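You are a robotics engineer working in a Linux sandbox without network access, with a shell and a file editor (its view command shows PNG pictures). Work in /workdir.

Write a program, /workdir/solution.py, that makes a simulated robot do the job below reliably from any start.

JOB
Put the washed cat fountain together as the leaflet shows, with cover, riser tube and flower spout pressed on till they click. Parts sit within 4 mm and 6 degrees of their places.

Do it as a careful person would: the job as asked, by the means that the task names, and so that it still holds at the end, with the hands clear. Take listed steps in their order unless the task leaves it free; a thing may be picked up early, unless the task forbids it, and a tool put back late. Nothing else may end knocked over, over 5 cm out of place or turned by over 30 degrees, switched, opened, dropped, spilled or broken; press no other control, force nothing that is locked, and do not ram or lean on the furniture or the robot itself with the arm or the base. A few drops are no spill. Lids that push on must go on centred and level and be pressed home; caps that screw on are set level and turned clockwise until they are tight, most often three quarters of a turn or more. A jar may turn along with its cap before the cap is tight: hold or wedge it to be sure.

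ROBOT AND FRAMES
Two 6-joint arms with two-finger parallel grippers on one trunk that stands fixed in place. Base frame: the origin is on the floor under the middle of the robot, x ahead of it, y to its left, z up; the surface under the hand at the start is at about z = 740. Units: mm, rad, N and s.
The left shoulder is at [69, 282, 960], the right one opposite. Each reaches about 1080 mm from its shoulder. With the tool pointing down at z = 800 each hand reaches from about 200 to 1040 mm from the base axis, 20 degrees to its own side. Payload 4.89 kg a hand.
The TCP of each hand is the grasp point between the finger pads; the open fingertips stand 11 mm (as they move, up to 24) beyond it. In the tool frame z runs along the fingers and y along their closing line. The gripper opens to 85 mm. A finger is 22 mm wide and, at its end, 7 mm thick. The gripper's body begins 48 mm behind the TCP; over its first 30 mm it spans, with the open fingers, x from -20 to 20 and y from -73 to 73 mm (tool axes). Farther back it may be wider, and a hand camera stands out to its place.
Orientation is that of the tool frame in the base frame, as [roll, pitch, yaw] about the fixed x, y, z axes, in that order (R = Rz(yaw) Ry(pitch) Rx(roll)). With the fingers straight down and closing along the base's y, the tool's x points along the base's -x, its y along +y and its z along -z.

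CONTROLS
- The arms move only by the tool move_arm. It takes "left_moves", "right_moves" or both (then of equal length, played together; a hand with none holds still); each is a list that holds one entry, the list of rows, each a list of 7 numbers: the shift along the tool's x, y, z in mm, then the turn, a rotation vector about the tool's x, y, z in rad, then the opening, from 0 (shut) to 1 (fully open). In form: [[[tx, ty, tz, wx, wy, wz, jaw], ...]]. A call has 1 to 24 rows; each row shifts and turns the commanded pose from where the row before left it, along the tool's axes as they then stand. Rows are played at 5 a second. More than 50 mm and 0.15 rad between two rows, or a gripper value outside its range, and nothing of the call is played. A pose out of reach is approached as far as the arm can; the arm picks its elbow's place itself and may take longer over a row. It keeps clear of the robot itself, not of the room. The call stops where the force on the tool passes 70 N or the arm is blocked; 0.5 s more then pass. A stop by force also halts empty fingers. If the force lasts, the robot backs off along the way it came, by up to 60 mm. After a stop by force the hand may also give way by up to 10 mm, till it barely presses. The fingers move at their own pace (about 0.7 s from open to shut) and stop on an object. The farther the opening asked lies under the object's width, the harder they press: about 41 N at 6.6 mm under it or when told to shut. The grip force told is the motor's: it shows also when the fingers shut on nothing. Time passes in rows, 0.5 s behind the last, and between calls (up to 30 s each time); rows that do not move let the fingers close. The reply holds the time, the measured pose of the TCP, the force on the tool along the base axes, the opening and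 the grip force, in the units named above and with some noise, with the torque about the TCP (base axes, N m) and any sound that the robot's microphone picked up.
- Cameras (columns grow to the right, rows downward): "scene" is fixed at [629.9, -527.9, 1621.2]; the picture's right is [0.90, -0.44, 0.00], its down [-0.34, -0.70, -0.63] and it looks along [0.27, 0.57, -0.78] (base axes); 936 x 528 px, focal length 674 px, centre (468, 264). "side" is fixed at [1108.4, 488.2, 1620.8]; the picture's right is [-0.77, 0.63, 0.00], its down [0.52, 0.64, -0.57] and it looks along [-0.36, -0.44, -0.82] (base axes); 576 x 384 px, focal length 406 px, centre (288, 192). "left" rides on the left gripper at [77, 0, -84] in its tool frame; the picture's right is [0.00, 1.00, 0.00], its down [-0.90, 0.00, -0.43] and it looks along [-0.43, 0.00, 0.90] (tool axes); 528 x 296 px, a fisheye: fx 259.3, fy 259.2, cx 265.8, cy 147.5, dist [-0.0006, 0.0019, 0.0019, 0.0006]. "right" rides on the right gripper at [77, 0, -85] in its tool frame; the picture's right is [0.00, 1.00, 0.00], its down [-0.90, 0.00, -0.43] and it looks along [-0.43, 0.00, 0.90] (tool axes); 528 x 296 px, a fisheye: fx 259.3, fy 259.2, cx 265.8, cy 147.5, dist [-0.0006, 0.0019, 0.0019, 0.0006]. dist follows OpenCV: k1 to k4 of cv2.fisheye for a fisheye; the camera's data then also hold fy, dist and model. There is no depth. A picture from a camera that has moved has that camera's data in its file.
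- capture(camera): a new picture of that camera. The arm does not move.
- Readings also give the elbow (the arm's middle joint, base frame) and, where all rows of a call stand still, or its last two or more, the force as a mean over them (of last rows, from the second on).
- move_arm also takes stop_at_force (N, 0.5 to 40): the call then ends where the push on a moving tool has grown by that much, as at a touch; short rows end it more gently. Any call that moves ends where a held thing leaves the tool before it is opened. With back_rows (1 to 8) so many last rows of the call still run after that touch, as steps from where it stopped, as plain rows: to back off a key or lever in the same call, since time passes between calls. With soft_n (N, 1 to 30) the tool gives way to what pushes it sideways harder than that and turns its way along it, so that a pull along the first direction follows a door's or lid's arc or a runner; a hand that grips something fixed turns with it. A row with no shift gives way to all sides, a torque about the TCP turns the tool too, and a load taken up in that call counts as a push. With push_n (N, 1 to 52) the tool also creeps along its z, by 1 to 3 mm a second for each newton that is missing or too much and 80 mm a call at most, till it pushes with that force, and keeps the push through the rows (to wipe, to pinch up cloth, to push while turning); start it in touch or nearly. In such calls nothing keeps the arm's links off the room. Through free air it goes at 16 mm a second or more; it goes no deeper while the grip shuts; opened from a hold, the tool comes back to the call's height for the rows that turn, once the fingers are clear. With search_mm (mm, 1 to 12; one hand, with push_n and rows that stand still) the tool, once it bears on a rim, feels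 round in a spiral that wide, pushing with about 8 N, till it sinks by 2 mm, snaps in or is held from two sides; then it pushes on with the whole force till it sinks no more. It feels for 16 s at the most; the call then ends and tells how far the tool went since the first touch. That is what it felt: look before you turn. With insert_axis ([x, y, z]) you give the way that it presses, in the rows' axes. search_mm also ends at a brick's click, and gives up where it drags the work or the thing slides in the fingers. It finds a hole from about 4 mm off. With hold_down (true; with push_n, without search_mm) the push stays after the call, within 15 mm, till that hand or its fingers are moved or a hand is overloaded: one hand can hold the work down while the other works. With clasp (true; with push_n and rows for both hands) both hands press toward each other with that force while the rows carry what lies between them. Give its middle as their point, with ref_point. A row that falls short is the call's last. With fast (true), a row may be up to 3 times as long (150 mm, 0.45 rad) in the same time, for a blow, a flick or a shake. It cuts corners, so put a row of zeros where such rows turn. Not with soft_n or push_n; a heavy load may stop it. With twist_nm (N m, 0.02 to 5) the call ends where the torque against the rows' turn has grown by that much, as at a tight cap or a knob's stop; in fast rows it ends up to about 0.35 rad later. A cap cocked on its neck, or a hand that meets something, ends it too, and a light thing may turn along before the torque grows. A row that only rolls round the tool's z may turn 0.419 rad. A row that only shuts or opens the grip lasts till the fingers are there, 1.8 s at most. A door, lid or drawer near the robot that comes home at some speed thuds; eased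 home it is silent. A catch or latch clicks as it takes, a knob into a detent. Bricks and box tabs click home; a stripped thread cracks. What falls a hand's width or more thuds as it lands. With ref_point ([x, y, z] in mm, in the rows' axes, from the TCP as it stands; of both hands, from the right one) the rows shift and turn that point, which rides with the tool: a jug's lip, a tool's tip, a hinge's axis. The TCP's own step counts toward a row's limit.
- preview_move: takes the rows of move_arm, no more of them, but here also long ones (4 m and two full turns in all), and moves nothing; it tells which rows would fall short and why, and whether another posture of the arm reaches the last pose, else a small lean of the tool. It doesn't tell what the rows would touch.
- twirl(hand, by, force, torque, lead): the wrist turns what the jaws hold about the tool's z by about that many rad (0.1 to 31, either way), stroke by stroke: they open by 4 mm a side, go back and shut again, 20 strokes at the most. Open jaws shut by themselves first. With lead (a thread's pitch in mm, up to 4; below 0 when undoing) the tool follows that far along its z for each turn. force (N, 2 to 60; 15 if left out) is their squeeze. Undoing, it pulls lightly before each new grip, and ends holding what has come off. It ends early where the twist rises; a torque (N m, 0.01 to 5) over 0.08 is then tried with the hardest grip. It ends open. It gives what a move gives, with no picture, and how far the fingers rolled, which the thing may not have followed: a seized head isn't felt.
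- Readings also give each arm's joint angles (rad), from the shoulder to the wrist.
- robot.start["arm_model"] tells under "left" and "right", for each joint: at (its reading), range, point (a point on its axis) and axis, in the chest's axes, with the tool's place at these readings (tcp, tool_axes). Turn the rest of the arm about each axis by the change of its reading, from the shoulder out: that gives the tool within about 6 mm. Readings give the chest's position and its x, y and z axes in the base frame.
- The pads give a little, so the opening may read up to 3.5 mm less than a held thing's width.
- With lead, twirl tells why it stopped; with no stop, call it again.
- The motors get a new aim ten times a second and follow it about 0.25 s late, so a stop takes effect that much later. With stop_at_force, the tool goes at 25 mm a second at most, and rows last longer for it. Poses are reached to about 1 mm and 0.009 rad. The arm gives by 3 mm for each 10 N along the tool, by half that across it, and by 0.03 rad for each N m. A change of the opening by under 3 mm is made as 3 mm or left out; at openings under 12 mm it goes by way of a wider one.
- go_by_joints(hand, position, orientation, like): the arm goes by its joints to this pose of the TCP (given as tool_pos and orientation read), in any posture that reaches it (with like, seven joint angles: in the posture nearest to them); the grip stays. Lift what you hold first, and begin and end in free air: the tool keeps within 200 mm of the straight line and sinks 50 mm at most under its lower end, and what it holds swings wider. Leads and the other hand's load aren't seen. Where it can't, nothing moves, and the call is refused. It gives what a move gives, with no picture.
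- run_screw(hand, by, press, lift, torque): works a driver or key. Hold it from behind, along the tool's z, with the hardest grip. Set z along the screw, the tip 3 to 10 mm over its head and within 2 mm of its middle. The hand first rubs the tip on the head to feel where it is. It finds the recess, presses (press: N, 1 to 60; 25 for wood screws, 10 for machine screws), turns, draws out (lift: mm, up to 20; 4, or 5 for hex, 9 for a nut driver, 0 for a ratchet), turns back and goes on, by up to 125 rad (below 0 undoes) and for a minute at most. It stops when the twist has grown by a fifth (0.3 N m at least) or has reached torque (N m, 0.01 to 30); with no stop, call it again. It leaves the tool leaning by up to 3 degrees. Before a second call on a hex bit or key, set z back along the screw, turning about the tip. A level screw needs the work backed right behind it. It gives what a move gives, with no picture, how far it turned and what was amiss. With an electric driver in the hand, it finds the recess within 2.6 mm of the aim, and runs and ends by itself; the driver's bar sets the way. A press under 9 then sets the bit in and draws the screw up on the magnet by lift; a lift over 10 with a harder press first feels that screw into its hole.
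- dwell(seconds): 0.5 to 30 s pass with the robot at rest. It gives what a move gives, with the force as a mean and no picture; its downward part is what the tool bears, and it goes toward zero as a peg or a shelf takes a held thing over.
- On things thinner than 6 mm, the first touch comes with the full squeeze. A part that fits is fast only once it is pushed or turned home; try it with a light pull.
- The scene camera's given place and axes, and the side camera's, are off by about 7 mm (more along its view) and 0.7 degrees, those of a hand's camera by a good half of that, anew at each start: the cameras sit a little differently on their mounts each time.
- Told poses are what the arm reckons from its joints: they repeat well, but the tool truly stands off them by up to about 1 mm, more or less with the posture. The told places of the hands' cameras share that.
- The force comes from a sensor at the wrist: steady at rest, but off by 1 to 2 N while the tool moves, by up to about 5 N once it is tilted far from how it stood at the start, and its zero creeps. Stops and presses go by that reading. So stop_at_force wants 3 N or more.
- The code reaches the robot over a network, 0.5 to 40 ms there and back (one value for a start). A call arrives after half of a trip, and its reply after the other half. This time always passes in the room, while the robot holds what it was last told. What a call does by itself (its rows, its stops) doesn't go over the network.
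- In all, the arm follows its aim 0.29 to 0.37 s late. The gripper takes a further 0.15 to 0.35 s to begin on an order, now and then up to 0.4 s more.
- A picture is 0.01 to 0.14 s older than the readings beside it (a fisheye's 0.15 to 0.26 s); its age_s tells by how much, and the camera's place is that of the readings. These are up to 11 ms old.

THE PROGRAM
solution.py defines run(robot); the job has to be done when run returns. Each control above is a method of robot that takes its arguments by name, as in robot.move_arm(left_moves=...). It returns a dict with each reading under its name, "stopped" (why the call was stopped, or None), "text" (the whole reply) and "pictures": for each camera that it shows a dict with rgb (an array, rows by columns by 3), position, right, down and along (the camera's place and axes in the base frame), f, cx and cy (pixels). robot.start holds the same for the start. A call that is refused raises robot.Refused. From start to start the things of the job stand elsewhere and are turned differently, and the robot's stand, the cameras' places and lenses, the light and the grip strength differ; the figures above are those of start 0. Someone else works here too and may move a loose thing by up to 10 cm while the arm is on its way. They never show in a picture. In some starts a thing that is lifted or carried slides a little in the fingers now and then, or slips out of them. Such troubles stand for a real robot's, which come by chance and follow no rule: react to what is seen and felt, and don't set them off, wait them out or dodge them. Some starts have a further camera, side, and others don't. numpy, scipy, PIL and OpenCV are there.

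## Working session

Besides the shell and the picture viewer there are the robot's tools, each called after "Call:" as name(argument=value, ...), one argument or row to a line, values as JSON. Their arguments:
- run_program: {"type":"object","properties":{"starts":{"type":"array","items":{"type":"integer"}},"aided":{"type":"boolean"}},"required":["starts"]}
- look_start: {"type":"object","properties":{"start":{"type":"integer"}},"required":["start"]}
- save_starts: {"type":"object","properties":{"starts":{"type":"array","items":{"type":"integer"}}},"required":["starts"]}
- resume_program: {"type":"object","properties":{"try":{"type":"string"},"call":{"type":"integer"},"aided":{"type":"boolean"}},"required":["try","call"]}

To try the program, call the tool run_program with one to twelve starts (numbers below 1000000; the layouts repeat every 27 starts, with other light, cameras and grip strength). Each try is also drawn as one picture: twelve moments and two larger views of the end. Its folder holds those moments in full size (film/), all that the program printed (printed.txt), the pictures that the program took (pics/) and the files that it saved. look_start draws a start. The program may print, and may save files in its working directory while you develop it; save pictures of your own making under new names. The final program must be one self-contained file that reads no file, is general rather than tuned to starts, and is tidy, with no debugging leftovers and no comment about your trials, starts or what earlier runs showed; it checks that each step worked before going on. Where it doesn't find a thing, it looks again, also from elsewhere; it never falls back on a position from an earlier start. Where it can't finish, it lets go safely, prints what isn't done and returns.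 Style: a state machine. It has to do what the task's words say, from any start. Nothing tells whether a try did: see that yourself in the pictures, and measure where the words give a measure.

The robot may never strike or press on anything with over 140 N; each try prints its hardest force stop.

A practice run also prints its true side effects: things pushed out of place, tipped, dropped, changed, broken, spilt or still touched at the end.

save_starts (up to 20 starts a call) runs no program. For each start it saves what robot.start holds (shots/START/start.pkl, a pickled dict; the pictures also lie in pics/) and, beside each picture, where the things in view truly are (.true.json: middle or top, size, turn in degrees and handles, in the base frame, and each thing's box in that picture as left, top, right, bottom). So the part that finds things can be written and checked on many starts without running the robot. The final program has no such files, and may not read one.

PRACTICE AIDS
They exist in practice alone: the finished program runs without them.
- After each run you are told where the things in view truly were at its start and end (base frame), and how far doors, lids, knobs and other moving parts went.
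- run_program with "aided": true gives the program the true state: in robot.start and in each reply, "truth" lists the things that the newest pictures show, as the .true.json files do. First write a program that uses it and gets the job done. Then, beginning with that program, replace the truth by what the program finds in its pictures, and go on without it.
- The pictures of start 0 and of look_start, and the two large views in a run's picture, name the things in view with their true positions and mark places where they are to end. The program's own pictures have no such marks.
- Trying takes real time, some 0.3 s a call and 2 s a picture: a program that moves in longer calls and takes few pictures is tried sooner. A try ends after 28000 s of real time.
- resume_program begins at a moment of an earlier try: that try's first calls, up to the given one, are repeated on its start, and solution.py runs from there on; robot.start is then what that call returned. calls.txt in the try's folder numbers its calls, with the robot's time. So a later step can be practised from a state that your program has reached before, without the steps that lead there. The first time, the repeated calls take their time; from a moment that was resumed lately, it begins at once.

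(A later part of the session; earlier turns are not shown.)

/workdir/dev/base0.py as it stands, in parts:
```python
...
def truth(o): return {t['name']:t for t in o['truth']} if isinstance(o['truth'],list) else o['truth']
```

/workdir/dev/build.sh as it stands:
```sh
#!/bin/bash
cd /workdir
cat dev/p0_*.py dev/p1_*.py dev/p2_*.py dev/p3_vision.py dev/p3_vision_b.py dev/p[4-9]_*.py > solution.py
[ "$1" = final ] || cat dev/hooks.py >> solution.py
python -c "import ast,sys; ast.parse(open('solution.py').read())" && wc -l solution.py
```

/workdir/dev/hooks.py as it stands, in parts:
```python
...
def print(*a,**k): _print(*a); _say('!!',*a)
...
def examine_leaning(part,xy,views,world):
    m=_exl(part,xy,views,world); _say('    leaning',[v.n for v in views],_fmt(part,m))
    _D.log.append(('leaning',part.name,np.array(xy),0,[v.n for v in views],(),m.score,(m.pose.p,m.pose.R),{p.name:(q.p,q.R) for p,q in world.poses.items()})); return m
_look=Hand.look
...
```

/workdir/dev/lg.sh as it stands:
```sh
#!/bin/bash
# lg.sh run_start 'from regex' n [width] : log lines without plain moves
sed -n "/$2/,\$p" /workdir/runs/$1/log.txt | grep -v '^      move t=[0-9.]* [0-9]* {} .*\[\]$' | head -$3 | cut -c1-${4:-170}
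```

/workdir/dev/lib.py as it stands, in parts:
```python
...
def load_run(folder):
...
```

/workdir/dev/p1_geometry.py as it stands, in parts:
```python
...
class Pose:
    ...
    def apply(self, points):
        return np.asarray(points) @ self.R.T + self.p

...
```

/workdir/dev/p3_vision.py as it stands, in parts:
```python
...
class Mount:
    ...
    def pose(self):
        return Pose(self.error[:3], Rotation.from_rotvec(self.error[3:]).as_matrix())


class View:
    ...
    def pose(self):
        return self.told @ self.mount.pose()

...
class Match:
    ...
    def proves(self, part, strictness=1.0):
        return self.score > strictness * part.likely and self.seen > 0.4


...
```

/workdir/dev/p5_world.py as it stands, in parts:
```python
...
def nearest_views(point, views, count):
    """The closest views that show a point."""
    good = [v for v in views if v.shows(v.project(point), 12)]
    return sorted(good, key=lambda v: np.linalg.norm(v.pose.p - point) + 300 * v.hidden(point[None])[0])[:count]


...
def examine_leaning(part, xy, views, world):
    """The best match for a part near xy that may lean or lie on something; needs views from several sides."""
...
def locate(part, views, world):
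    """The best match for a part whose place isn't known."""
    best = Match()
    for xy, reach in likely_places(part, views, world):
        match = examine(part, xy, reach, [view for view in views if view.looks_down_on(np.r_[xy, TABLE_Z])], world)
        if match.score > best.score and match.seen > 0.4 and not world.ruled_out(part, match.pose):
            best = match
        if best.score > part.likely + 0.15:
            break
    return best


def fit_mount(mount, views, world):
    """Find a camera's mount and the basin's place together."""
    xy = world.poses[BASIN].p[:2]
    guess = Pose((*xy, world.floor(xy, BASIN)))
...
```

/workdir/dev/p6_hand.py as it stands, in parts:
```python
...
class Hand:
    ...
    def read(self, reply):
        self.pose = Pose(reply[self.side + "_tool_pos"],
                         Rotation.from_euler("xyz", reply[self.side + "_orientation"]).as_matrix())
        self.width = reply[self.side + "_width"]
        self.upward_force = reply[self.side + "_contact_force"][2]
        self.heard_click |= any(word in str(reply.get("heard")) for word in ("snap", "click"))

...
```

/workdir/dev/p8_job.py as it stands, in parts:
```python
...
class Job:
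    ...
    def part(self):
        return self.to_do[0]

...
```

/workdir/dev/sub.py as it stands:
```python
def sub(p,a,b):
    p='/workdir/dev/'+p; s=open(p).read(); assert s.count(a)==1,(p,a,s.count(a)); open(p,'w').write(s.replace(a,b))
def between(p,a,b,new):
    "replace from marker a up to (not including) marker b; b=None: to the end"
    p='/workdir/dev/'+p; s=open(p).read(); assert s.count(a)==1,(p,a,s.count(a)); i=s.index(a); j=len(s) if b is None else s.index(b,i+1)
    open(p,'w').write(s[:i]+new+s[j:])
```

```bash
cd /workdir/dev && cat > /tmp/e.py <<'EOF'
exec(open('/workdir/dev/sub.py').read())
sub('p5_world.py','''        if best.score > part.likely + 0.15:
            break
    return best
''','''        if best.score > part.likely + 0.15:
            break
    if best.pose and not best.proves(part) and part in world.unsure:
        middle = best.pose.apply(part.shape.middle)
        if len(near := nearest_views(middle, views, 3)) == 3:
            return examine_leaning(part, middle[:2], near, world)
    return best
''')
sub('hooks.py','''(),m.score,(m.pose.p,m.pose.R),''','''(),m.score,m.pose and (m.pose.p,m.pose.R),''')
EOF
python /tmp/e.py; ./build.sh; grep -n '68[0-9]\.' ../runs/021_start18/calls.txt | cut -c1-100 | head
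```

```text
1862 solution.py
219:219 680.7 s move_arm
220:220 683.2 s move_arm
221:221 683.2 s capture
222:222 684.6 s move_arm
223:223 685.9 s move_arm
224:224 687.7 s move_arm
```

Call:
run_program(
  starts=[15,16,18,19,20,21,22,23,25,26,29,35],
  aided=true,
)

```text
start 15: the program ran to its end; ended at 387 s after 205 calls; force stops 0; side effects: none; picture: runs/023_start15/film.png
truly, at the start (base frame, mm): fountain basin middle [762.0, 21.0, 779.0], turned -75.0 degrees; fountain pump middle [736.0, 195.0, 764.0], turned 149.0 degrees; pump impeller middle [799.0, 289.0, 765.0], turned -88.0 degrees; drinking dish middle [918.0, -214.0, 767.0], turned 48.0 degrees; carbon filter ring middle [948.0, 15.0, 758.0], turned -26.0 degrees; impeller cover middle [827.0, 172.0, 762.0], turned -86.0 degrees; riser tube middle [874.0, 246.0, 758.0], turned -94.0 degrees; flower spout middle [952.0, 301.0, 763.0], turned -142.0 degrees
truly, at the end (base frame, mm): fountain basin middle [762.0, 21.0, 779.0], turned -75.0 degrees; fountain pump middle [762.0, 21.0, 770.0], turned 105.0 degrees; pump impeller middle [763.0, 20.0, 779.0], turned -72.0 degrees; drinking dish middle [763.0, 20.0, 817.0], turned 49.0 degrees; carbon filter ring middle [764.0, 20.0, 811.0], turned -24.0 degrees; impeller cover middle [762.0, 21.0, 795.0], turned -85.0 degrees; riser tube middle [762.0, 21.0, 827.0], turned 99.0 degrees; flower spout middle [762.0, 21.0, 861.0], turned -142.0 degrees; tea towel middle [356.0, 759.0, 882.0], its own corners [[182.0, 861.0, 880.0], [184.0, 857.0, 882.0], [191.0, 858.0, 883.0], [196.0, 859.0, 886.0]], 27% lying open
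The fountain is put together.

start 16: the program ran to its end; ended at 424 s after 225 calls; force stops 0; side effects: none; picture: runs/023_start16/film.png
truly, at the start (base frame, mm): fountain basin middle [753.0, -81.0, 779.0], turned -95.0 degrees; fountain pump middle [731.0, 50.0, 764.0], turned -88.0 degrees; pump impeller middle [792.0, 210.0, 765.0], turned -70.0 degrees; drinking dish middle [789.0, -352.0, 767.0], turned 47.0 degrees; carbon filter ring middle [949.0, -14.0, 758.0], turned -1.0 degrees; impeller cover middle [899.0, 124.0, 762.0], turned 39.0 degrees; riser tube middle [888.0, 179.0, 758.0], turned 151.0 degrees; flower spout middle [949.0, 243.0, 763.0], turned -34.0 degrees; drying board middle [817.0, -87.0, 749.0], turned -95.0 degrees
truly, at the end (base frame, mm): fountain basin middle [753.0, -81.0, 779.0], turned -95.0 degrees; fountain pump middle [754.0, -81.0, 770.0], turned -95.0 degrees; pump impeller middle [754.0, -81.0, 779.0], turned -73.0 degrees; drinking dish middle [754.0, -81.0, 817.0], turned 46.0 degrees; carbon filter ring middle [754.0, -81.0, 811.0], turned -1.0 degrees; impeller cover middle [754.0, -81.0, 795.0], turned 34.0 degrees; riser tube middle [754.0, -81.0, 827.0], turned 50.0 degrees; flower spout middle [753.0, -81.0, 861.0], turned -34.0 degrees; tea towel middle [432.0, 728.0, 882.0], its own corners [[272.0, 851.0, 880.0], [274.0, 847.0, 882.0], [280.0, 848.0, 883.0], [285.0, 847.0, 886.0]], 27% lying open; ironing board middle [332.0, 732.0, 439.0], turned -4.0 degrees
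grasp: the dish left the fingers
The fountain is put together.

start 18: the program ran to its end; ended at 419 s after 206 calls; force stops 0; side effects: none; picture: runs/023_start18/film.png
truly, at the start (base frame, mm): fountain basin middle [769.0, 9.0, 779.0], turned -155.0 degrees; fountain pump middle [681.0, 205.0, 764.0], turned -60.0 degrees; pump impeller middle [689.0, 264.0, 765.0], turned -122.0 degrees; drinking dish middle [891.0, -241.0, 767.0], turned -153.0 degrees; carbon filter ring middle [946.0, 168.0, 758.0], turned 42.0 degrees; impeller cover middle [951.0, 36.0, 762.0], turned -76.0 degrees; riser tube middle [770.0, 222.0, 758.0], turned 47.0 degrees; flower spout middle [868.0, 351.0, 763.0], turned -24.0 degrees; drying board middle [864.0, 17.0, 749.0], turned -86.0 degrees
truly, at the end (base frame, mm): fountain basin middle [769.0, 9.0, 779.0], turned -155.0 degrees; fountain pump middle [770.0, 9.0, 770.0], turned -155.0 degrees; pump impeller middle [770.0, 9.0, 779.0], turned -122.0 degrees; drinking dish middle [770.0, 8.0, 817.0], turned -171.0 degrees; carbon filter ring middle [770.0, 9.0, 811.0], turned 42.0 degrees; impeller cover middle [770.0, 9.0, 795.0], turned -71.0 degrees; riser tube middle [770.0, 9.0, 827.0], turned -145.0 degrees; flower spout middle [770.0, 9.0, 861.0], turned -24.0 degrees; tea towel middle [357.0, 763.0, 882.0], its own corners [[183.0, 864.0, 880.0], [184.0, 860.0, 882.0], [191.0, 862.0, 883.0], [196.0, 862.0, 886.0]], 27% lying open
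The fountain is put together.

start 19: the program ran to its end; ended at 416 s after 209 calls; force stops 0; side effects: none; picture: runs/023_start19/film.png
truly, at the start (base frame, mm): fountain basin middle [696.0, -58.0, 779.0], turned -100.0 degrees; fountain pump middle [713.0, 108.0, 764.0], turned 177.0 degrees; pump impeller middle [777.0, 182.0, 765.0], turned 10.0 degrees; drinking dish middle [817.0, -274.0, 767.0], turned -92.0 degrees; carbon filter ring middle [970.0, -70.0, 758.0], turned -16.0 degrees; impeller cover middle [893.0, -121.0, 762.0], turned -14.0 degrees; riser tube middle [854.0, 232.0, 758.0], turned 80.0 degrees; flower spout middle [887.0, 314.0, 753.0], turned 56.0 degrees; drying board middle [836.0, -50.0, 749.0], turned -92.0 degrees
truly, at the end (base frame, mm): fountain basin middle [696.0, -58.0, 779.0], turned -100.0 degrees; fountain pump middle [696.0, -58.0, 770.0], turned -100.0 degrees; pump impeller middle [696.0, -58.0, 779.0], turned 9.0 degrees; drinking dish middle [696.0, -58.0, 817.0], turned -89.0 degrees; carbon filter ring middle [695.0, -58.0, 811.0], turned -19.0 degrees; impeller cover middle [696.0, -58.0, 795.0], turned -14.0 degrees; riser tube middle [696.0, -58.0, 827.0], turned -134.0 degrees; flower spout middle [696.0, -58.0, 861.0], turned 56.0 degrees; tea towel middle [418.0, 749.0, 882.0], its own corners [[256.0, 870.0, 880.0], [258.0, 865.0, 882.0], [264.0, 866.0, 883.0], [269.0, 866.0, 886.0]], 27% lying open; ironing board middle [318.0, 752.0, 439.0], turned -2.0 degrees
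The fountain is put together.

start 20: the program ran to its end; ended at 469 s after 239 calls; force stops 0; side effects: none; picture: runs/023_start20/film.png
truly, at the start (base frame, mm): fountain basin middle [730.0, 143.0, 779.0], turned -51.0 degrees; fountain pump middle [650.0, 312.0, 764.0], turned 115.0 degrees; pump impeller middle [726.0, 458.0, 765.0], turned 75.0 degrees; drinking dish middle [865.0, -107.0, 767.0], turned 101.0 degrees; carbon filter ring middle [917.0, 329.0, 758.0], turned 169.0 degrees; impeller cover middle [842.0, 354.0, 762.0], turned -63.0 degrees; riser tube middle [730.0, 290.0, 758.0], turned -156.0 degrees; flower spout middle [900.0, 441.0, 763.0], turned 173.0 degrees; drying board middle [822.0, 161.0, 749.0], turned -83.0 degrees
truly, at the end (base frame, mm): fountain basin middle [730.0, 143.0, 779.0], turned -51.0 degrees; fountain pump middle [730.0, 144.0, 770.0], turned 129.0 degrees; pump impeller middle [730.0, 144.0, 779.0], turned 74.0 degrees; drinking dish middle [731.0, 144.0, 817.0], turned 105.0 degrees; carbon filter ring middle [731.0, 144.0, 811.0], turned 168.0 degrees; impeller cover middle [730.0, 144.0, 795.0], turned -60.0 degrees; riser tube middle [730.0, 144.0, 827.0], turned 64.0 degrees; flower spout middle [730.0, 144.0, 861.0], turned 179.0 degrees
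verify: the riser tube doesn't sit in its place
The fountain is put together.

start 21: the program ran to its end; ended at 383 s after 203 calls; force stops 0; side effects: none; picture: runs/023_start21/film.png
truly, at the start (base frame, mm): fountain basin middle [774.0, 78.0, 779.0], turned -85.0 degrees; fountain pump middle [717.0, 272.0, 764.0], turned 27.0 degrees; pump impeller middle [669.0, 320.0, 765.0], turned -176.0 degrees; drinking dish middle [806.0, -121.0, 767.0], turned -8.0 degrees; carbon filter ring middle [933.0, 308.0, 758.0], turned -42.0 degrees; impeller cover middle [924.0, 181.0, 762.0], turned -45.0 degrees; riser tube middle [703.0, 180.0, 758.0], turned 103.0 degrees; flower spout middle [903.0, 409.0, 763.0], turned 119.0 degrees
truly, at the end (base frame, mm): fountain basin middle [775.0, 78.0, 779.0], turned -85.0 degrees; fountain pump middle [775.0, 78.0, 770.0], turned 95.0 degrees; pump impeller middle [775.0, 78.0, 779.0], turned -175.0 degrees; drinking dish middle [776.0, 78.0, 817.0], turned -7.0 degrees; carbon filter ring middle [775.0, 78.0, 811.0], turned -114.0 degrees; impeller cover middle [775.0, 78.0, 795.0], turned -46.0 degrees; riser tube middle [775.0, 78.0, 827.0], turned -118.0 degrees; flower spout middle [775.0, 78.0, 861.0], turned 119.0 degrees
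The fountain is put together.

start 22: the program ran to its end; ended at 550 s after 262 calls; force stops 0; side effects: none; picture: runs/023_start22/film.png
truly, at the start (base frame, mm): fountain basin middle [875.0, -3.0, 779.0], turned 93.0 degrees; fountain pump middle [926.0, -214.0, 764.0], turned -65.0 degrees; pump impeller middle [891.0, -345.0, 765.0], turned 141.0 degrees; drinking dish middle [833.0, 263.0, 767.0], turned 136.0 degrees; carbon filter ring middle [707.0, -202.0, 758.0], turned -59.0 degrees; impeller cover middle [838.0, -170.0, 762.0], turned 93.0 degrees; riser tube middle [895.0, -160.0, 758.0], turned -33.0 degrees; flower spout middle [657.0, -286.0, 763.0], turned 101.0 degrees; cat fountain leaflet middle [533.0, -19.0, 873.0], turned 93.0 degrees; drying board middle [811.0, -6.0, 749.0], turned 93.0 degrees
truly, at the end (base frame, mm): fountain basin middle [876.0, -3.0, 779.0], turned 93.0 degrees; fountain pump middle [876.0, -2.0, 770.0], turned -88.0 degrees; pump impeller middle [876.0, -2.0, 779.0], turned -37.0 degrees; drinking dish middle [877.0, -2.0, 817.0], turned 136.0 degrees; carbon filter ring middle [878.0, -2.0, 811.0], turned 48.0 degrees; impeller cover middle [876.0, -2.0, 795.0], turned 34.0 degrees; riser tube middle [876.0, -2.0, 827.0], turned 96.0 degrees; flower spout middle [876.0, -2.0, 861.0], turned 28.0 degrees
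grasp: the impeller left the fingers
The fountain is put together.

start 23: the program ran to its end; ended at 470 s after 235 calls; force stops 0; side effects: none; picture: runs/023_start23/film.png
truly, at the start (base frame, mm): fountain basin middle [808.0, 109.0, 779.0], turned 108.0 degrees; fountain pump middle [791.0, 320.0, 764.0], turned 24.0 degrees; pump impeller middle [798.0, 372.0, 765.0], turned -74.0 degrees; drinking dish middle [901.0, -124.0, 767.0], turned 61.0 degrees; carbon filter ring middle [966.0, 233.0, 758.0], turned -169.0 degrees; impeller cover middle [910.0, 307.0, 762.0], turned 129.0 degrees; riser tube middle [839.0, 338.0, 758.0], turned -79.0 degrees; flower spout middle [924.0, 449.0, 763.0], turned 92.0 degrees
truly, at the end (base frame, mm): fountain basin middle [808.0, 109.0, 779.0], turned 108.0 degrees; fountain pump middle [809.0, 109.0, 770.0], turned -72.0 degrees; pump impeller middle [809.0, 109.0, 779.0], turned -150.0 degrees; drinking dish middle [809.0, 109.0, 817.0], turned 66.0 degrees; carbon filter ring middle [809.0, 109.0, 811.0], turned -169.0 degrees; impeller cover middle [809.0, 109.0, 795.0], turned 129.0 degrees; riser tube middle [809.0, 109.0, 827.0], turned -156.0 degrees; flower spout middle [809.0, 109.0, 861.0], turned 92.0 degrees
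insert: the riser tube stays 11 mm over its place
The fountain is put together.

start 25: the program ran to its end; ended at 424 s after 244 calls; force stops 0; side effects: none; picture: runs/023_start25/film.png
truly, at the start (base frame, mm): fountain basin middle [889.0, 73.0, 779.0], turned 123.0 degrees; fountain pump middle [795.0, 231.0, 764.0], turned 91.0 degrees; pump impeller middle [818.0, 367.0, 765.0], turned -175.0 degrees; drinking dish middle [852.0, -152.0, 767.0], turned -90.0 degrees; carbon filter ring middle [1031.0, 249.0, 758.0], turned -51.0 degrees; impeller cover middle [911.0, 281.0, 762.0], turned -24.0 degrees; riser tube middle [931.0, 328.0, 758.0], turned -46.0 degrees; flower spout middle [906.0, 412.0, 763.0], turned 179.0 degrees
truly, at the end (base frame, mm): fountain basin middle [958.0, 92.0, 779.0], turned 123.0 degrees; fountain pump middle [795.0, 231.0, 764.0], turned 91.0 degrees; pump impeller middle [818.0, 367.0, 765.0], turned -175.0 degrees; drinking dish middle [852.0, -152.0, 767.0], turned -90.0 degrees; carbon filter ring middle [1031.0, 249.0, 758.0], turned -51.0 degrees; impeller cover middle [911.0, 281.0, 762.0], turned -24.0 degrees; riser tube middle [930.0, 327.0, 758.0], turned -134.0 degrees; flower spout middle [906.0, 412.0, 763.0], turned 179.0 degrees
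calibrate: the basin's pictures don't agree
calibrate: the basin's pictures don't agree
calibrate: the basin's pictures don't agree
calibrate: the basin's pictures don't agree
calibrate: the basin's pictures don't agree
calibrate: the basin's pictures don't agree
calibrate: the basin's pictures don't agree
the drying board, the leaflet or the basin was not found
Not fitted: pump, impeller, cover, riser tube, dish, filter ring, flower spout

start 26: the program ran to its end; ended at 408 s after 203 calls; force stops 0; side effects: none; picture: runs/023_start26/film.png
truly, at the start (base frame, mm): fountain basin middle [779.0, 77.0, 779.0], turned -87.0 degrees; fountain pump middle [711.0, 209.0, 764.0], turned 20.0 degrees; pump impeller middle [662.0, 390.0, 765.0], turned -168.0 degrees; drinking dish middle [867.0, -161.0, 767.0], turned 107.0 degrees; carbon filter ring middle [958.0, 213.0, 758.0], turned 10.0 degrees; impeller cover middle [964.0, 121.0, 762.0], turned -131.0 degrees; riser tube middle [828.0, 339.0, 758.0], turned 100.0 degrees; flower spout middle [853.0, 400.0, 763.0], turned 63.0 degrees; drying board middle [844.0, 81.0, 749.0], turned -87.0 degrees
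truly, at the end (base frame, mm): fountain basin middle [779.0, 77.0, 779.0], turned -87.0 degrees; fountain pump middle [779.0, 77.0, 770.0], turned 93.0 degrees; drinking dish middle [780.0, 76.0, 817.0], turned 102.0 degrees; carbon filter ring middle [779.0, 77.0, 811.0], turned -10.0 degrees; impeller cover middle [780.0, 77.0, 795.0], turned -129.0 degrees; riser tube middle [780.0, 77.0, 827.0], turned -116.0 degrees; flower spout middle [780.0, 77.0, 861.0], turned 63.0 degrees
The fountain is put together.

start 29: the program ran to its end; ended at 437 s after 224 calls; force stops 0; side effects: none; picture: runs/023_start29/film.png
truly, at the start (base frame, mm): fountain basin middle [742.0, -85.0, 779.0], turned -92.0 degrees; fountain pump middle [758.0, 67.0, 764.0], turned -105.0 degrees; pump impeller middle [762.0, 270.0, 765.0], turned -77.0 degrees; drinking dish middle [884.0, -298.0, 767.0], turned 2.0 degrees; carbon filter ring middle [891.0, -120.0, 758.0], turned -139.0 degrees; impeller cover middle [984.0, 92.0, 762.0], turned -51.0 degrees; riser tube middle [845.0, 195.0, 779.0], turned -92.0 degrees; flower spout middle [1013.0, 269.0, 763.0], turned 25.0 degrees
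truly, at the end (base frame, mm): fountain basin middle [742.0, -85.0, 779.0], turned -92.0 degrees; fountain pump middle [742.0, -86.0, 770.0], turned -92.0 degrees; pump impeller middle [742.0, -86.0, 779.0], turned -82.0 degrees; drinking dish middle [742.0, -86.0, 817.0], turned 3.0 degrees; carbon filter ring middle [742.0, -86.0, 811.0], turned -135.0 degrees; impeller cover middle [742.0, -86.0, 795.0], turned -52.0 degrees; riser tube middle [742.0, -86.0, 827.0], turned -91.0 degrees; flower spout middle [742.0, -86.0, 861.0], turned 21.0 degrees; tea towel middle [437.0, 744.0, 882.0], its own corners [[275.0, 864.0, 880.0], [276.0, 860.0, 882.0], [283.0, 860.0, 883.0], [287.0, 860.0, 886.0]], 27% lying open; ironing board middle [337.0, 746.0, 439.0], turned -2.0 degrees
grasp: the dish left the fingers
The fountain is put together.

start 35: the program ran to its end; ended at 397 s after 206 calls; force stops 0; side effects: none; picture: runs/023_start35/film.png
truly, at the start (base frame, mm): fountain basin middle [746.0, 4.0, 779.0], turned 85.0 degrees; fountain pump middle [687.0, 159.0, 764.0], turned 47.0 degrees; pump impeller middle [764.0, 271.0, 765.0], turned -24.0 degrees; drinking dish middle [834.0, -250.0, 767.0], turned -75.0 degrees; carbon filter ring middle [891.0, 53.0, 758.0], turned -14.0 degrees; impeller cover middle [816.0, 170.0, 762.0], turned -89.0 degrees; riser tube middle [745.0, 143.0, 758.0], turned 122.0 degrees; flower spout middle [835.0, 338.0, 763.0], turned 78.0 degrees
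truly, at the end (base frame, mm): fountain basin middle [746.0, 4.0, 779.0], turned 85.0 degrees; fountain pump middle [747.0, 4.0, 770.0], turned 86.0 degrees; pump impeller middle [747.0, 4.0, 779.0], turned -21.0 degrees; drinking dish middle [747.0, 3.0, 817.0], turned -74.0 degrees; carbon filter ring middle [748.0, 3.0, 811.0], turned -14.0 degrees; impeller cover middle [747.0, 4.0, 795.0], turned -90.0 degrees; riser tube middle [747.0, 4.0, 827.0], turned -128.0 degrees; flower spout middle [747.0, 4.0, 861.0], turned 78.0 degrees; tea towel middle [372.0, 777.0, 882.0], its own corners [[203.0, 887.0, 880.0], [205.0, 883.0, 882.0], [212.0, 884.0, 883.0], [216.0, 884.0, 886.0]], 27% lying open
The fountain is put together.
```

```bash
cd /workdir/dev && ./lg.sh 023_start25 SURVEY 40 150; cat > /tmp/a.py <<'EOF'
exec(open('/workdir/dev/lib.py').read())
vs,d=load_run('023_start25')
for v in vs[:22]: print(v.n,v.state,v.tool.p.round(),v.truth['fountain basin']['centre'])
EOF
python /tmp/a.py
```

```text
SURVEY [pump] t=0 real 0 left [ 526.1  379.1 1086.     0.1    0. ]
    examine [3, 4, 5] basin 0.70 seen 1.00 at [885.1  74.  748.5] tilt 1.7 yaw 0 ERR [-2.3  0.4 -1.4] tilt 0
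CALIBRATE [pump] t=22 real 31 right [ 859.9 -290.3 1060.8    0.1    9.9]
    mount [-1.6 -6.1  0.1] [-5.1  6.6 -2.6] basin 0.59 seen 1.00 at [889.9  73.  749.6] tilt 0.5 yaw 0 ERR [-68.2 -18.5  -0.4] tilt 0
    mount [ 0.8 -1.8  7. ] [ 0.6 -0.6 -0.4] basin 0.07 seen 1.00 at [883.4  68.5 749.6] tilt 0.0 yaw 0 ERR [-74.6 -23.5  -0.4] tilt 0
!! calibrate: the basin's pictures don't agree
RECOVER [pump] t=68 real 85 left [882.5  99.7 888.2 -75.   15.3]
    LOSE pump
SURVEY [pump] t=71 real 87 left [882.9  99.4 919.6 -75.1  15.3]
CALIBRATE [pump] t=92 real 118 right [ 860.7 -290.5 1060.8    0.1   10. ]
    mount [  0.7 -12.2   7.2] [4.7 3.5 1. ] basin 0.06 seen 1.00 at [885.5  68.9 749.6] tilt 0.1 yaw 0 ERR [-72.5 -23.   -0.4] tilt 0
!! calibrate: the basin's pictures don't agree
RECOVER [pump] t=113 real 141 right [840.  101.4 875.8 150.2 -29.9]
    LOSE pump
SURVEY [pump] t=116 real 143 right [839.7 101.3 920.7 150.3 -29.9]
CALIBRATE [pump] t=139 real 176 right [ 859.5 -291.2 1059.9    0.    10.1]
    mount [  1.5 -10.2   2.2] [ 7.4 -0.2 -0.1] basin 0.05 seen 1.00 at [886.5  73.1 749.6] tilt 0.1 yaw -0 ERR [-71.5 -18.9  -0.4] tilt 0
!! calibrate: the basin's pictures don't agree
RECOVER [pump] t=162 real 198 right [861.2  80.6 887.2 165.  -15. ]
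    LOSE pump
SURVEY [pump] t=164 real 200 right [860.6  80.5 920.1 164.9 -15.1]
CALIBRATE [pump] t=188 real 232 right [ 860.9 -290.5 1061.4    0.1   10. ]
    mount [  1.5 -17.7   2.5] [ 4.5 -0.5 -0.7] basin 0.06 seen 1.00 at [890.1  74.5 749.6] tilt 0.1 yaw 0 ERR [-67.9 -17.4  -0.4] tilt 0
!! calibrate: the basin's pictures don't agree
RECOVER [pump] t=208 real 255 right [870.6  53.1 887.9  45.   15. ]
    LOSE pump
SURVEY [pump] t=210 real 257 right [870.7  53.2 919.6  45.   14.7]
CALIBRATE [pump] t=233 real 290 right [ 858.6 -291.2 1061.1   -0.3   10. ]
    mount [  5.  -18.5   4.6] [12.6  0.6 -2.3] basin 0.08 seen 0.99 at [889.3  65.  749.6] tilt 0.2 yaw 0 ERR [-68.6 -27.2  -0.4] tilt 0
!! calibrate: the basin's pictures don't agree
RECOVER [pump] t=255 real 313 right [834.8  88.2 875.5 165.  -30. ]
    LOSE pump
SURVEY [pump] t=257 real 316 right [834.8  88.  920.4 165.  -30. ]
CALIBRATE [pump] t=281 real 346 right [ 860.4 -290.2 1060.8   -0.    10.1]
    mount [ 12.2 -23.    6. ] [ 27.2 -12.2 -14.8] basin 0.15 seen 1.00 at [893.9  77.4 749.6] tilt 0.9 yaw 0 ERR [-63.5 -15.3  -0.4] tilt 0
!! calibrate: the basin's pictures don't agree
RECOVER [pump] t=301 real 370 right [851.1  34.1 877.   45.   29.9]
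    LOSE pump
SURVEY [pump] t=304 real 373 right [851.2  33.9 920.2  45.   29.9]
CALIBRATE [pump] t=326 real 399 right [ 859.9 -290.4 1059.6   -0.1   10. ]
0 survey [ 620.  399. 1070.] [889.0, 73.0, 779.0]
1 survey [ 719.  130. 1071.] [889.0, 73.0, 779.0]
2 survey [ 861.  290. 1060.] [889.0, 73.0, 779.0]
3 survey [ 620. -399. 1070.] [889.0, 73.0, 779.0]
4 survey [ 719. -130. 1070.] [889.0, 73.0, 779.0]
5 survey [ 860. -290. 1061.] [889.0, 73.0, 779.0]
6 calibrate [804.  74. 959.] [889.0, 73.0, 779.0]
7 calibrate [870.  48. 887.] [889.0, 73.0, 779.0]
8 calibrate [886. -50. 933.] [889.0, 73.0, 779.0]
9 calibrate [836. 102. 874.] [958.0, 92.0, 779.0]
10 calibrate [810.  75. 959.] [958.0, 92.0, 779.0]
11 calibrate [890. 103. 888.] [958.0, 92.0, 779.0]
12 calibrate [871.  62. 976.] [958.0, 92.0, 779.0]
13 calibrate [882. 100. 888.] [958.0, 92.0, 779.0]
14 survey [ 621.  399. 1070.] [958.0, 92.0, 779.0]
15 survey [ 720.  131. 1070.] [958.0, 92.0, 779.0]
16 survey [ 860.  291. 1060.] [958.0, 92.0, 779.0]
17 survey [ 620. -400. 1070.] [958.0, 92.0, 779.0]
18 survey [ 721. -130. 1070.] [958.0, 92.0, 779.0]
19 survey [ 861. -290. 1061.] [958.0, 92.0, 779.0]
20 calibrate [808.  74. 960.] [958.0, 92.0, 779.0]
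21 calibrate [875.  46. 887.] [958.0, 92.0, 779.0]
```

```bash
cd /workdir/dev && ./lg.sh 023_start20 'CHOOSE .riser' 45 190; echo; ./lg.sh 023_start23 'CHOOSE .riser' 50 190 | tail -32
```

```text
CHOOSE [riser tube] t=221 real 458 left [729.1 142.9 875.1 119.8  -0.1]
    plan left grasp [  28.    16.  -180.   -67.5    3.     0. ] pick [723.7 287.7 777.   25.   22.5] cost 4.7 
APPROACH [riser tube] t=221 real 460 left [729.1 142.9 875.1 119.8  -0.1]
    examine [30] riser tube 0.96 seen 1.00 at [756.3 304.  757.6] tilt 89.7 yaw -152 ERR [ 1.3  2.  -0.3] tilt 90
      move t=230.5 14 {'stop_at_force': 5.0} p [724.3 289.  797.2] F [ 0.7  0.3 -0.4] w 28.8 []
    examine [31] riser tube 0.87 seen 1.00 at [756.7 304.1 757.7] tilt 89.6 yaw -153 ERR [ 1.7  2.1 -0.1] tilt 90
GRASP [riser tube] t=232 real 474 left [724.2 289.  797.1  25.   21.8]
      move t=235.5 5 {'stop_at_force': 5.0} p [723.5 288.8 777.6] F [ 0.6  0.  -0.8] w 28.8 []
    width 15.6
CARRY [riser tube] t=239 real 483 left [723.2 288.8 857.9  25.   21.1]
    in hand True shift [ 0.2 -0.1 -0.2] turn [-0.  -0.3 -0. ] ERR [ 0.4  1.1 -0.5] tilt 1 NOMINAL [ 0.4  1.2 -0.8] 
    examine [32, 33] basin 0.88 seen 0.41 at [729.7 143.1 749.1] tilt 0.1 yaw -0 ERR [-0.3  0.2 -0.9] tilt 0
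    examine [32, 33] cover 0.84 seen 0.24 at [730.4 143.2 781.5] tilt 0.0 yaw -0 ERR [ 0.4  0.1 -0.9] tilt 0
INSERT [riser tube] t=245 real 495 left [740.8 158.5 859.9  53.2 -67.8]
      move t=248.8 7 {'stop_at_force': 4.0} p [742.  159.1 834.1] F [-3.8 -5.6  2.3] w 15.6 ['stopped in row 7 (left hand): the force on the tool changed ']
      move t=251.2 9 {'push_n': 9.5} p [742.3 159.2 833.8] F [-4.1 -5.9  9.3] w 15.6 []
      move t=252.8 5 {'push_n': 2.0} p [742.3 159.2 834.2] F [-3.6 -5.8  1.7] w 15.6 []
VERIFY [riser tube] t=256 real 514 left [742.7 159.  913.8  53.3 -68.3]
    examine [34] basin 0.93 seen 0.15 at [729.9 147.2 749.6] tilt 0.0 yaw -0 ERR [-0.1  4.2 -0.4] tilt 0
    examine [34] riser tube 0.96 seen 0.98 at [730.2 143.1 797.2] tilt 0.1 yaw 0 ERR [ 0.2  0.1 -1.4] tilt 0
    examine [35] riser tube 0.98 seen 0.95 at [730.8 142.8 797.3] tilt 0.2 yaw 0 ERR [ 0.8 -0.2 -1.3] tilt 0
    examine [36] riser tube 0.99 seen 0.97 at [729.9 142.7 797.3] tilt 0.1 yaw 0 ERR [-0.1 -0.4 -1.3] tilt 0
!! verify: the riser tube doesn't sit in its place
RECOVER [riser tube] t=263 real 523 left [ 730.2  142.3  899.  -105.2    0. ]
    LOSE riser tube
FIND [riser tube] t=266 real 526 left [ 729.5  142.8  920.3 -105.2    0.1]
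    examine [37] riser tube 0.97 seen 0.94 at [730.4 142.6 797.2] tilt 0.1 yaw -0 ERR [ 0.4 -0.3 -1.4] tilt 0
    examine [37] riser tube 0.59 seen 0.50 at [713.9 164.9 763.7] tilt 90.0 yaw -46 ERR [  2.9   1.4 -64.3] tilt 0
    examine [37] riser tube 0.57 seen 0.78 at [750.4 128.8 755.6] tilt 0.1 yaw -0 ERR [ 20.4 -14.2 -43. ] tilt 0
    examine [37] riser tube 0.58 seen 0.78 at [750.2 128.9 755.6] tilt 0.1 yaw -0 ERR [ 20.3 -14.1 -43. ] tilt 0
    examine [37] riser tube 0.37 seen 0.70 at [802.9 105.6 763.7] tilt 90.0 yaw 162 ERR [ 45.9 -28.6 -64.3] tilt 0
    examine [37] riser tube 0.57 seen 0.78 at [750.5 128.8 755.6] tilt 0.1 yaw -0 ERR [ 20.5 -14.2 -43. ] tilt 0
    examine [37] riser tube 0.05 seen 1.00 at [ 644.9 -171.5  748.1] tilt 90.0 yaw -30 ERR [-109.7 -301.   -79.9] tilt 0
    examine [37] riser tube 0.58 seen 0.78 at [750.2 128.9 755.6] tilt 0.1 yaw -0 ERR [ 20.3 -14.1 -43. ] tilt 0
    examine [37] riser tube 0.48 seen 0.59 at [990.8 252.1 757.8] tilt 90.0 yaw -85 ERR [256.8 137.9 -70.2] tilt 0
    examine [37] riser tube 0.30 seen 0.68 at [932.  290.  757.8] tilt 90.0 yaw -60 ERR [215.1 122.2 -70.2] tilt 0
    examine [37] riser tube 0.29 seen 0.68 at [931.9 290.  757.8] tilt 90.0 yaw -60 ERR [215.  122.1 -70.2] tilt 0
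    examine [37] riser tube 0.34 seen 0.74 at [826.1  -1.8 757.7] tilt 90.0 yaw -148 ERR [  72.5 -159.8  -70.3] tilt 0
CHOOSE [riser tube] t=270 real 532 left [709.2 154.4 947.7 -30.1   0.1]
INSPECT [riser tube] t=270 real 532 left [709.2 154.4 947.7 -30.1   0.1]
    leaning [38, 39, 40] riser tube 0.96 seen 0.97 at [730.2 143.  798.6] tilt 0.0 yaw 7 ERR [ 0.2 -0.   0. ] tilt 0
CHOOSE [riser tube] t=284 real 557 left [ 730.7  140.6  866.9 -149.9    0. ]
    plan right grasp [28.  16.   0.   7.5  7.5  0. ] pick [728.1 142.7 842.7   7.    7.5] cost 0.1 
APPROACH [riser tube] t=284 real 560 left [ 730.7  140.6  866.9 -149.9    0. ]
    examine [41] riser tube 0.52 seen 0.66 at [708.9 161.9 763.7] tilt 89.9 yaw -58 ERR [ -6.4  -4.9 -64.3] tilt 0

    in hand True shift [ 1.2  0.2 -2.6] turn [ 0.1  6.4 -0.2] ERR [ 0.1 -0.5 -0.8] tilt 0 NOMINAL [-0.2 -0.7 -0.7] 
    examine [41, 42] basin 0.84 seen 0.80 at [808.7 107.9 750.4] tilt 0.3 yaw -0 ERR [ 0.6 -1.3  0.4] tilt 0
    examine [41, 42] cover 0.59 seen 1.00 at [808.7 107.9 782. ] tilt 0.1 yaw 0 ERR [ 0.7 -1.1 -0.4] tilt 0
INSERT [riser tube] t=286 real 540 left [804.  127.1 863.1 -75.6  60.2]
      move t=289.7 8 {'stop_at_force': 4.0} p [802.8 128.5 844.7] F [ 1.1 -1.2  3.8] w 15.5 ['stopped in row 7 (left hand): the force on the tool changed ']
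      move t=292.2 9 {'push_n': 11.1} p [802.7 128.8 844.5] F [ 0.2 -1.7  9.8] w 15.5 []
      move t=309.0 6 {'push_n': 12.1, 'search_mm': 5} p [805.3 130.3 845.1] F [3.3 2.  9.9] w 15.5 ['the left tool went since the first touch: [2.9, 1.6, 0.6]']
!! insert: the riser tube stays 11 mm over its place
RECOVER [riser tube] t=309 real 591 left [805.3 130.3 845.1 -74.7  67.1]
FIND [riser tube] t=311 real 595 left [805.  128.5 917.5 -74.7  66.8]
CARRY [riser tube] t=311 real 595 left [805.  128.5 917.5 -74.7  66.8]
    in hand True shift [-0.2 -0.3  0.5] turn [ 0.1 -2.2 -0.2] ERR [ 0.6 -0.7 -0.6] tilt 7 NOMINAL [ 0.9 -0.3 -0.5] 
    examine [43, 44] basin 0.87 seen 0.77 at [807.8 108.6 750.4] tilt 0.2 yaw -0 ERR [ 0.  -0.3  0.4] tilt 0
    examine [43, 44] cover 0.84 seen 0.83 at [806.8 108.4 782.1] tilt 0.1 yaw 0 ERR [-1.3 -0.6 -0.3] tilt 0
INSERT [riser tube] t=316 real 605 left [787.6 104.  859.8  12.2  66.9]
      move t=319.6 7 {'stop_at_force': 4.0} p [788.7 104.2 844.5] F [1.5 2.9 2.2] w 15.5 ['stopped in row 7 (left hand): the force on the tool changed ']
      move t=322.1 9 {'push_n': 11.4} p [788.  103.6 835.8] F [-2.8  2.6 10.5] w 15.5 []
      move t=323.7 5 {'push_n': 3.9} p [788.6 103.9 836.9] F [-0.1  2.   4.4] w 15.5 []
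VERIFY [riser tube] t=326 real 626 left [788.7 104.2 916.1  12.2  64.5]
    examine [45] basin none
    examine [45] riser tube 0.68 seen 0.82 at [808.3 108.9 797.3] tilt 0.0 yaw 0 ERR [ 0.3 -0.1 -1.3] tilt 0
CONFIRM [riser tube] t=326 real 627 left [788.7 104.2 916.1  12.2  64.5]
PRESS [riser tube] t=326 real 627 left [788.7 104.2 916.1  12.2  64.5]
      move t=331.8 3 {'stop_at_force': 5.0} p [808.8 108.9 881.8] F [ 0.  -0.2  1.7] w 0.0 ['stopped in row 3 (left hand): the force on the tool changed ']
      move t=334.1 8 {'push_n': 33.9} p [810.3 108.4 880. ] F [-2.6  1.3 34.8] w 0.0 ['heard: snap']
      move t=335.7 5 {'push_n': 1.4} p [808.6 108.9 880.7] F [0.5 0.1 0.8] w 0.0 []
VERIFY [riser tube] t=339 real 648 left [808.4 108.5 924.6  15.1  -0.1]
    examine [46] basin 1.00 seen 0.97 at [808.4 108.  749.5] tilt 0.2 yaw -0 ERR [ 0.2 -1.  -0.5] tilt 0
    examine [46] riser tube 1.00 seen 1.00 at [808.6 107.8 797.1] tilt 0.3 yaw 0 ERR [-0.5 -1.2 -0.5] tilt 0
CONFIRM [riser tube] t=339 real 649 left [808.4 108.5 924.6  15.1  -0.1]
CHOOSE [dish] t=339 real 649 left [808.4 108.5 924.6  15.1  -0.1]
    plan right grasp [24.  30.   0.  15.   7.5  0. ] pick [ 897.6 -126.4  788.2    0.    14.7] cost 0.3 
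```

```bash
cd /workdir/dev && ./lg.sh 023_start20 'APPROACH .riser tube. t=284' 42 190; ./lg.sh 023_start23 'CHOOSE .riser' 19 170 | tail -9
```

```text
APPROACH [riser tube] t=284 real 560 left [ 730.7  140.6  866.9 -149.9    0. ]
    examine [41] riser tube 0.52 seen 0.66 at [708.9 161.9 763.7] tilt 89.9 yaw -58 ERR [ -6.4  -4.9 -64.3] tilt 0
      move t=309.1 8 {'stop_at_force': 5.0} p [729.  143.1 885.9] F [-0.3  0.7  0.6] w 29.3 []
    examine [42] riser tube 0.64 seen 0.55 at [710.6 162.8 763.6] tilt 89.8 yaw -56 ERR [ -2.9  -2.7 -64.3] tilt 0
GRASP [riser tube] t=310 real 583 right [728.9 143.1 886.    7.3   7.5]
      move t=314.3 10 {'stop_at_force': 5.0} p [728.6 143.1 843.6] F [-0.2  0.3  0.9] w 29.3 []
    width 15.6
CARRY [riser tube] t=317 real 593 right [728.6 142.8 922.9   7.3   8.2]
    in hand True shift [-0.  -0.5 -0.1] turn [-0.   0.1  0. ] ERR [-0.1 -0.4 -0.7] tilt 1 NOMINAL [-0.2  0.  -0.8] 
    examine [43, 44] basin 0.94 seen 0.81 at [729.5 143.5 750. ] tilt 0.4 yaw 0 ERR [-0.4  0.1  0. ] tilt 0
    examine [43, 44] cover 0.95 seen 0.97 at [729.3 142.8 782.2] tilt 0.1 yaw -0 ERR [-0.7 -0.2 -0.1] tilt 0
INSERT [riser tube] t=320 real 599 right [729.6 146.7 868.7   7.3   7.7]
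      move t=323.9 7 {'stop_at_force': 4.0} p [728.1 143.2 850.2] F [ 0.   0.4 -0.1] w 15.6 ['stopped in row 7 (right hand): the force on the tool changed']
      move t=326.3 9 {'push_n': 8.8} p [728.3 143.6 842.9] F [-0.2 -1.2  9. ] w 15.6 []
      move t=327.9 5 {'push_n': 1.3} p [728.5 143.5 843.2] F [-0.2  0.1  1. ] w 15.6 []
VERIFY [riser tube] t=331 real 620 right [727.5 142.9 917.2   7.3   7.5]
    examine [45] basin 0.99 seen 0.94 at [729.6 143.6 749.8] tilt 0.1 yaw -0 ERR [-0.4  0.5 -0.2] tilt 0
    examine [45] riser tube 0.99 seen 1.00 at [729.9 143.7 797.2] tilt 0.0 yaw 0 ERR [-0.1  0.7 -1.4] tilt 0
CONFIRM [riser tube] t=331 real 621 right [727.5 142.9 917.2   7.3   7.5]
PRESS [riser tube] t=331 real 621 right [727.5 142.9 917.2   7.3   7.5]
      move t=334.8 3 {'stop_at_force': 5.0} p [730.5 144.2 881.4] F [-0.3  0.4  2.1] w 0.0 ['stopped in row 3 (right hand): the force on the tool changed']
      move t=337.0 8 {'push_n': 35.1} p [732.  144.1 879.6] F [ 0.3 -1.6 34.1] w 0.0 ['heard: snap']
      move t=338.7 5 {'push_n': 2.6} p [730.3 144.  880.1] F [0.1 0.4 2.8] w 0.0 []
VERIFY [riser tube] t=342 real 642 right [729.3 143.1 923.6  -0.2   0.1]
    examine [46] basin 0.98 seen 0.97 at [729.5 143.7 749.7] tilt 0.2 yaw -0 ERR [-0.4  0.7 -0.3] tilt 0
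    examine [46] riser tube 1.00 seen 1.00 at [729.2 143.6 797.1] tilt 0.1 yaw 0 ERR [-0.8  0.6 -0.5] tilt 0
CONFIRM [riser tube] t=342 real 643 right [729.3 143.1 923.6  -0.2   0.1]
CHOOSE [dish] t=342 real 643 right [729.3 143.1 923.6  -0.2   0.1]
    plan right grasp [24.  30.   0.   7.5  7.5  0. ] pick [ 863.9 -106.7  789.    -0.     7. ] cost 0.1 
APPROACH [dish] t=342 real 644 right [729.3 143.1 923.6  -0.2   0.1]
    examine [47] dish 1.00 seen 0.98 at [ 865.2 -107.1  749.2] tilt 0.2 yaw -0 ERR [ 0.2 -0.1 -0.4] tilt 0
      move t=348.9 13 {'stop_at_force': 5.0} p [ 863.5 -107.6  811.6] F [-0.4  0.9  0.7] w 42.9 []
    examine [48] dish 0.98 seen 0.89 at [ 865.  -107.2  749.5] tilt 0.5 yaw -0 ERR [-0.1 -0.3 -0.3] tilt 0
GRASP [dish] t=350 real 654 right [ 863.5 -107.6  811.8   -0.     7.8]
      move t=353.2 6 {'stop_at_force': 5.0} p [ 862.6 -107.1  787.5] F [-0.2  1.1  0.7] w 42.9 []
    width 29.3
CARRY [dish] t=357 real 666 right [ 862.3 -106.8  867.8   -0.1    8. ]
    in hand True shift [ 0.1 -0.2 -0.2] turn [ 0.  -0.6 -0. ] ERR [-0.6  0.4 -0.9] tilt 1 NOMINAL [-0.3  0.6 -1. ] 
    examine [49, 50] basin 0.88 seen 0.27 at [728.6 144.1 749.3] tilt 0.9 yaw -0 ERR [-0.7  1.6 -0.6] tilt 0
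    examine [49, 50] riser tube 1.00 seen 0.11 at [728.7 144.  797.1] tilt 0.0 yaw -0 ERR [-1.4  1.  -0.5] tilt 0
INSERT [dish] t=362 real 676 right [727.6 143.6 910.1  -0.1   7.5]
      move t=367.6 17 {'stop_at_force': 4.0} p [726.5 144.  837.8] F [0.2 0.5 0.8] w 28.8 ['stopped in row 17 (right hand): the force on the tool change']
APPROACH [riser tube] t=262 real 507 left [838.5 332.4 859.9 -74.8  -0. ]
    examine [39] riser tube 1.00 seen 1.00 at [830.8 365.8 757.6] tilt 90.0 yaw -76 ERR [-1.2  0.6 -0.4] tilt 90
      move t=269.5 14 {'stop_at_force': 5.0} p [840.  327.6 796.6] F [-0.4  0.6  0.8] w 29.2 []
    examine [40] riser tube 0.97 seen 1.00 at [831.  365.7 757.6] tilt 90.0 yaw -76 ERR [-1.1  0.5 -0.4] tilt 90
GRASP [riser tube] t=271 real 517 left [840.  327.6 796.9 -76.3 -30. ]
      move t=273.9 5 {'stop_at_force': 5.0} p [840.2 327.9 776.3] F [-0.2  0.9  0.7] w 29.2 []
    width 15.5
CARRY [riser tube] t=277 real 525 left [840.  327.5 856.1 -76.5 -30. ]
    in hand True shift [ 1.2  0.2 -2.6] turn [ 0.1  6.4 -0.2] ERR [ 0.1 -0.5 -0.8] tilt 0 NOMINAL [-0.2 -0.7 -0.7] 
```

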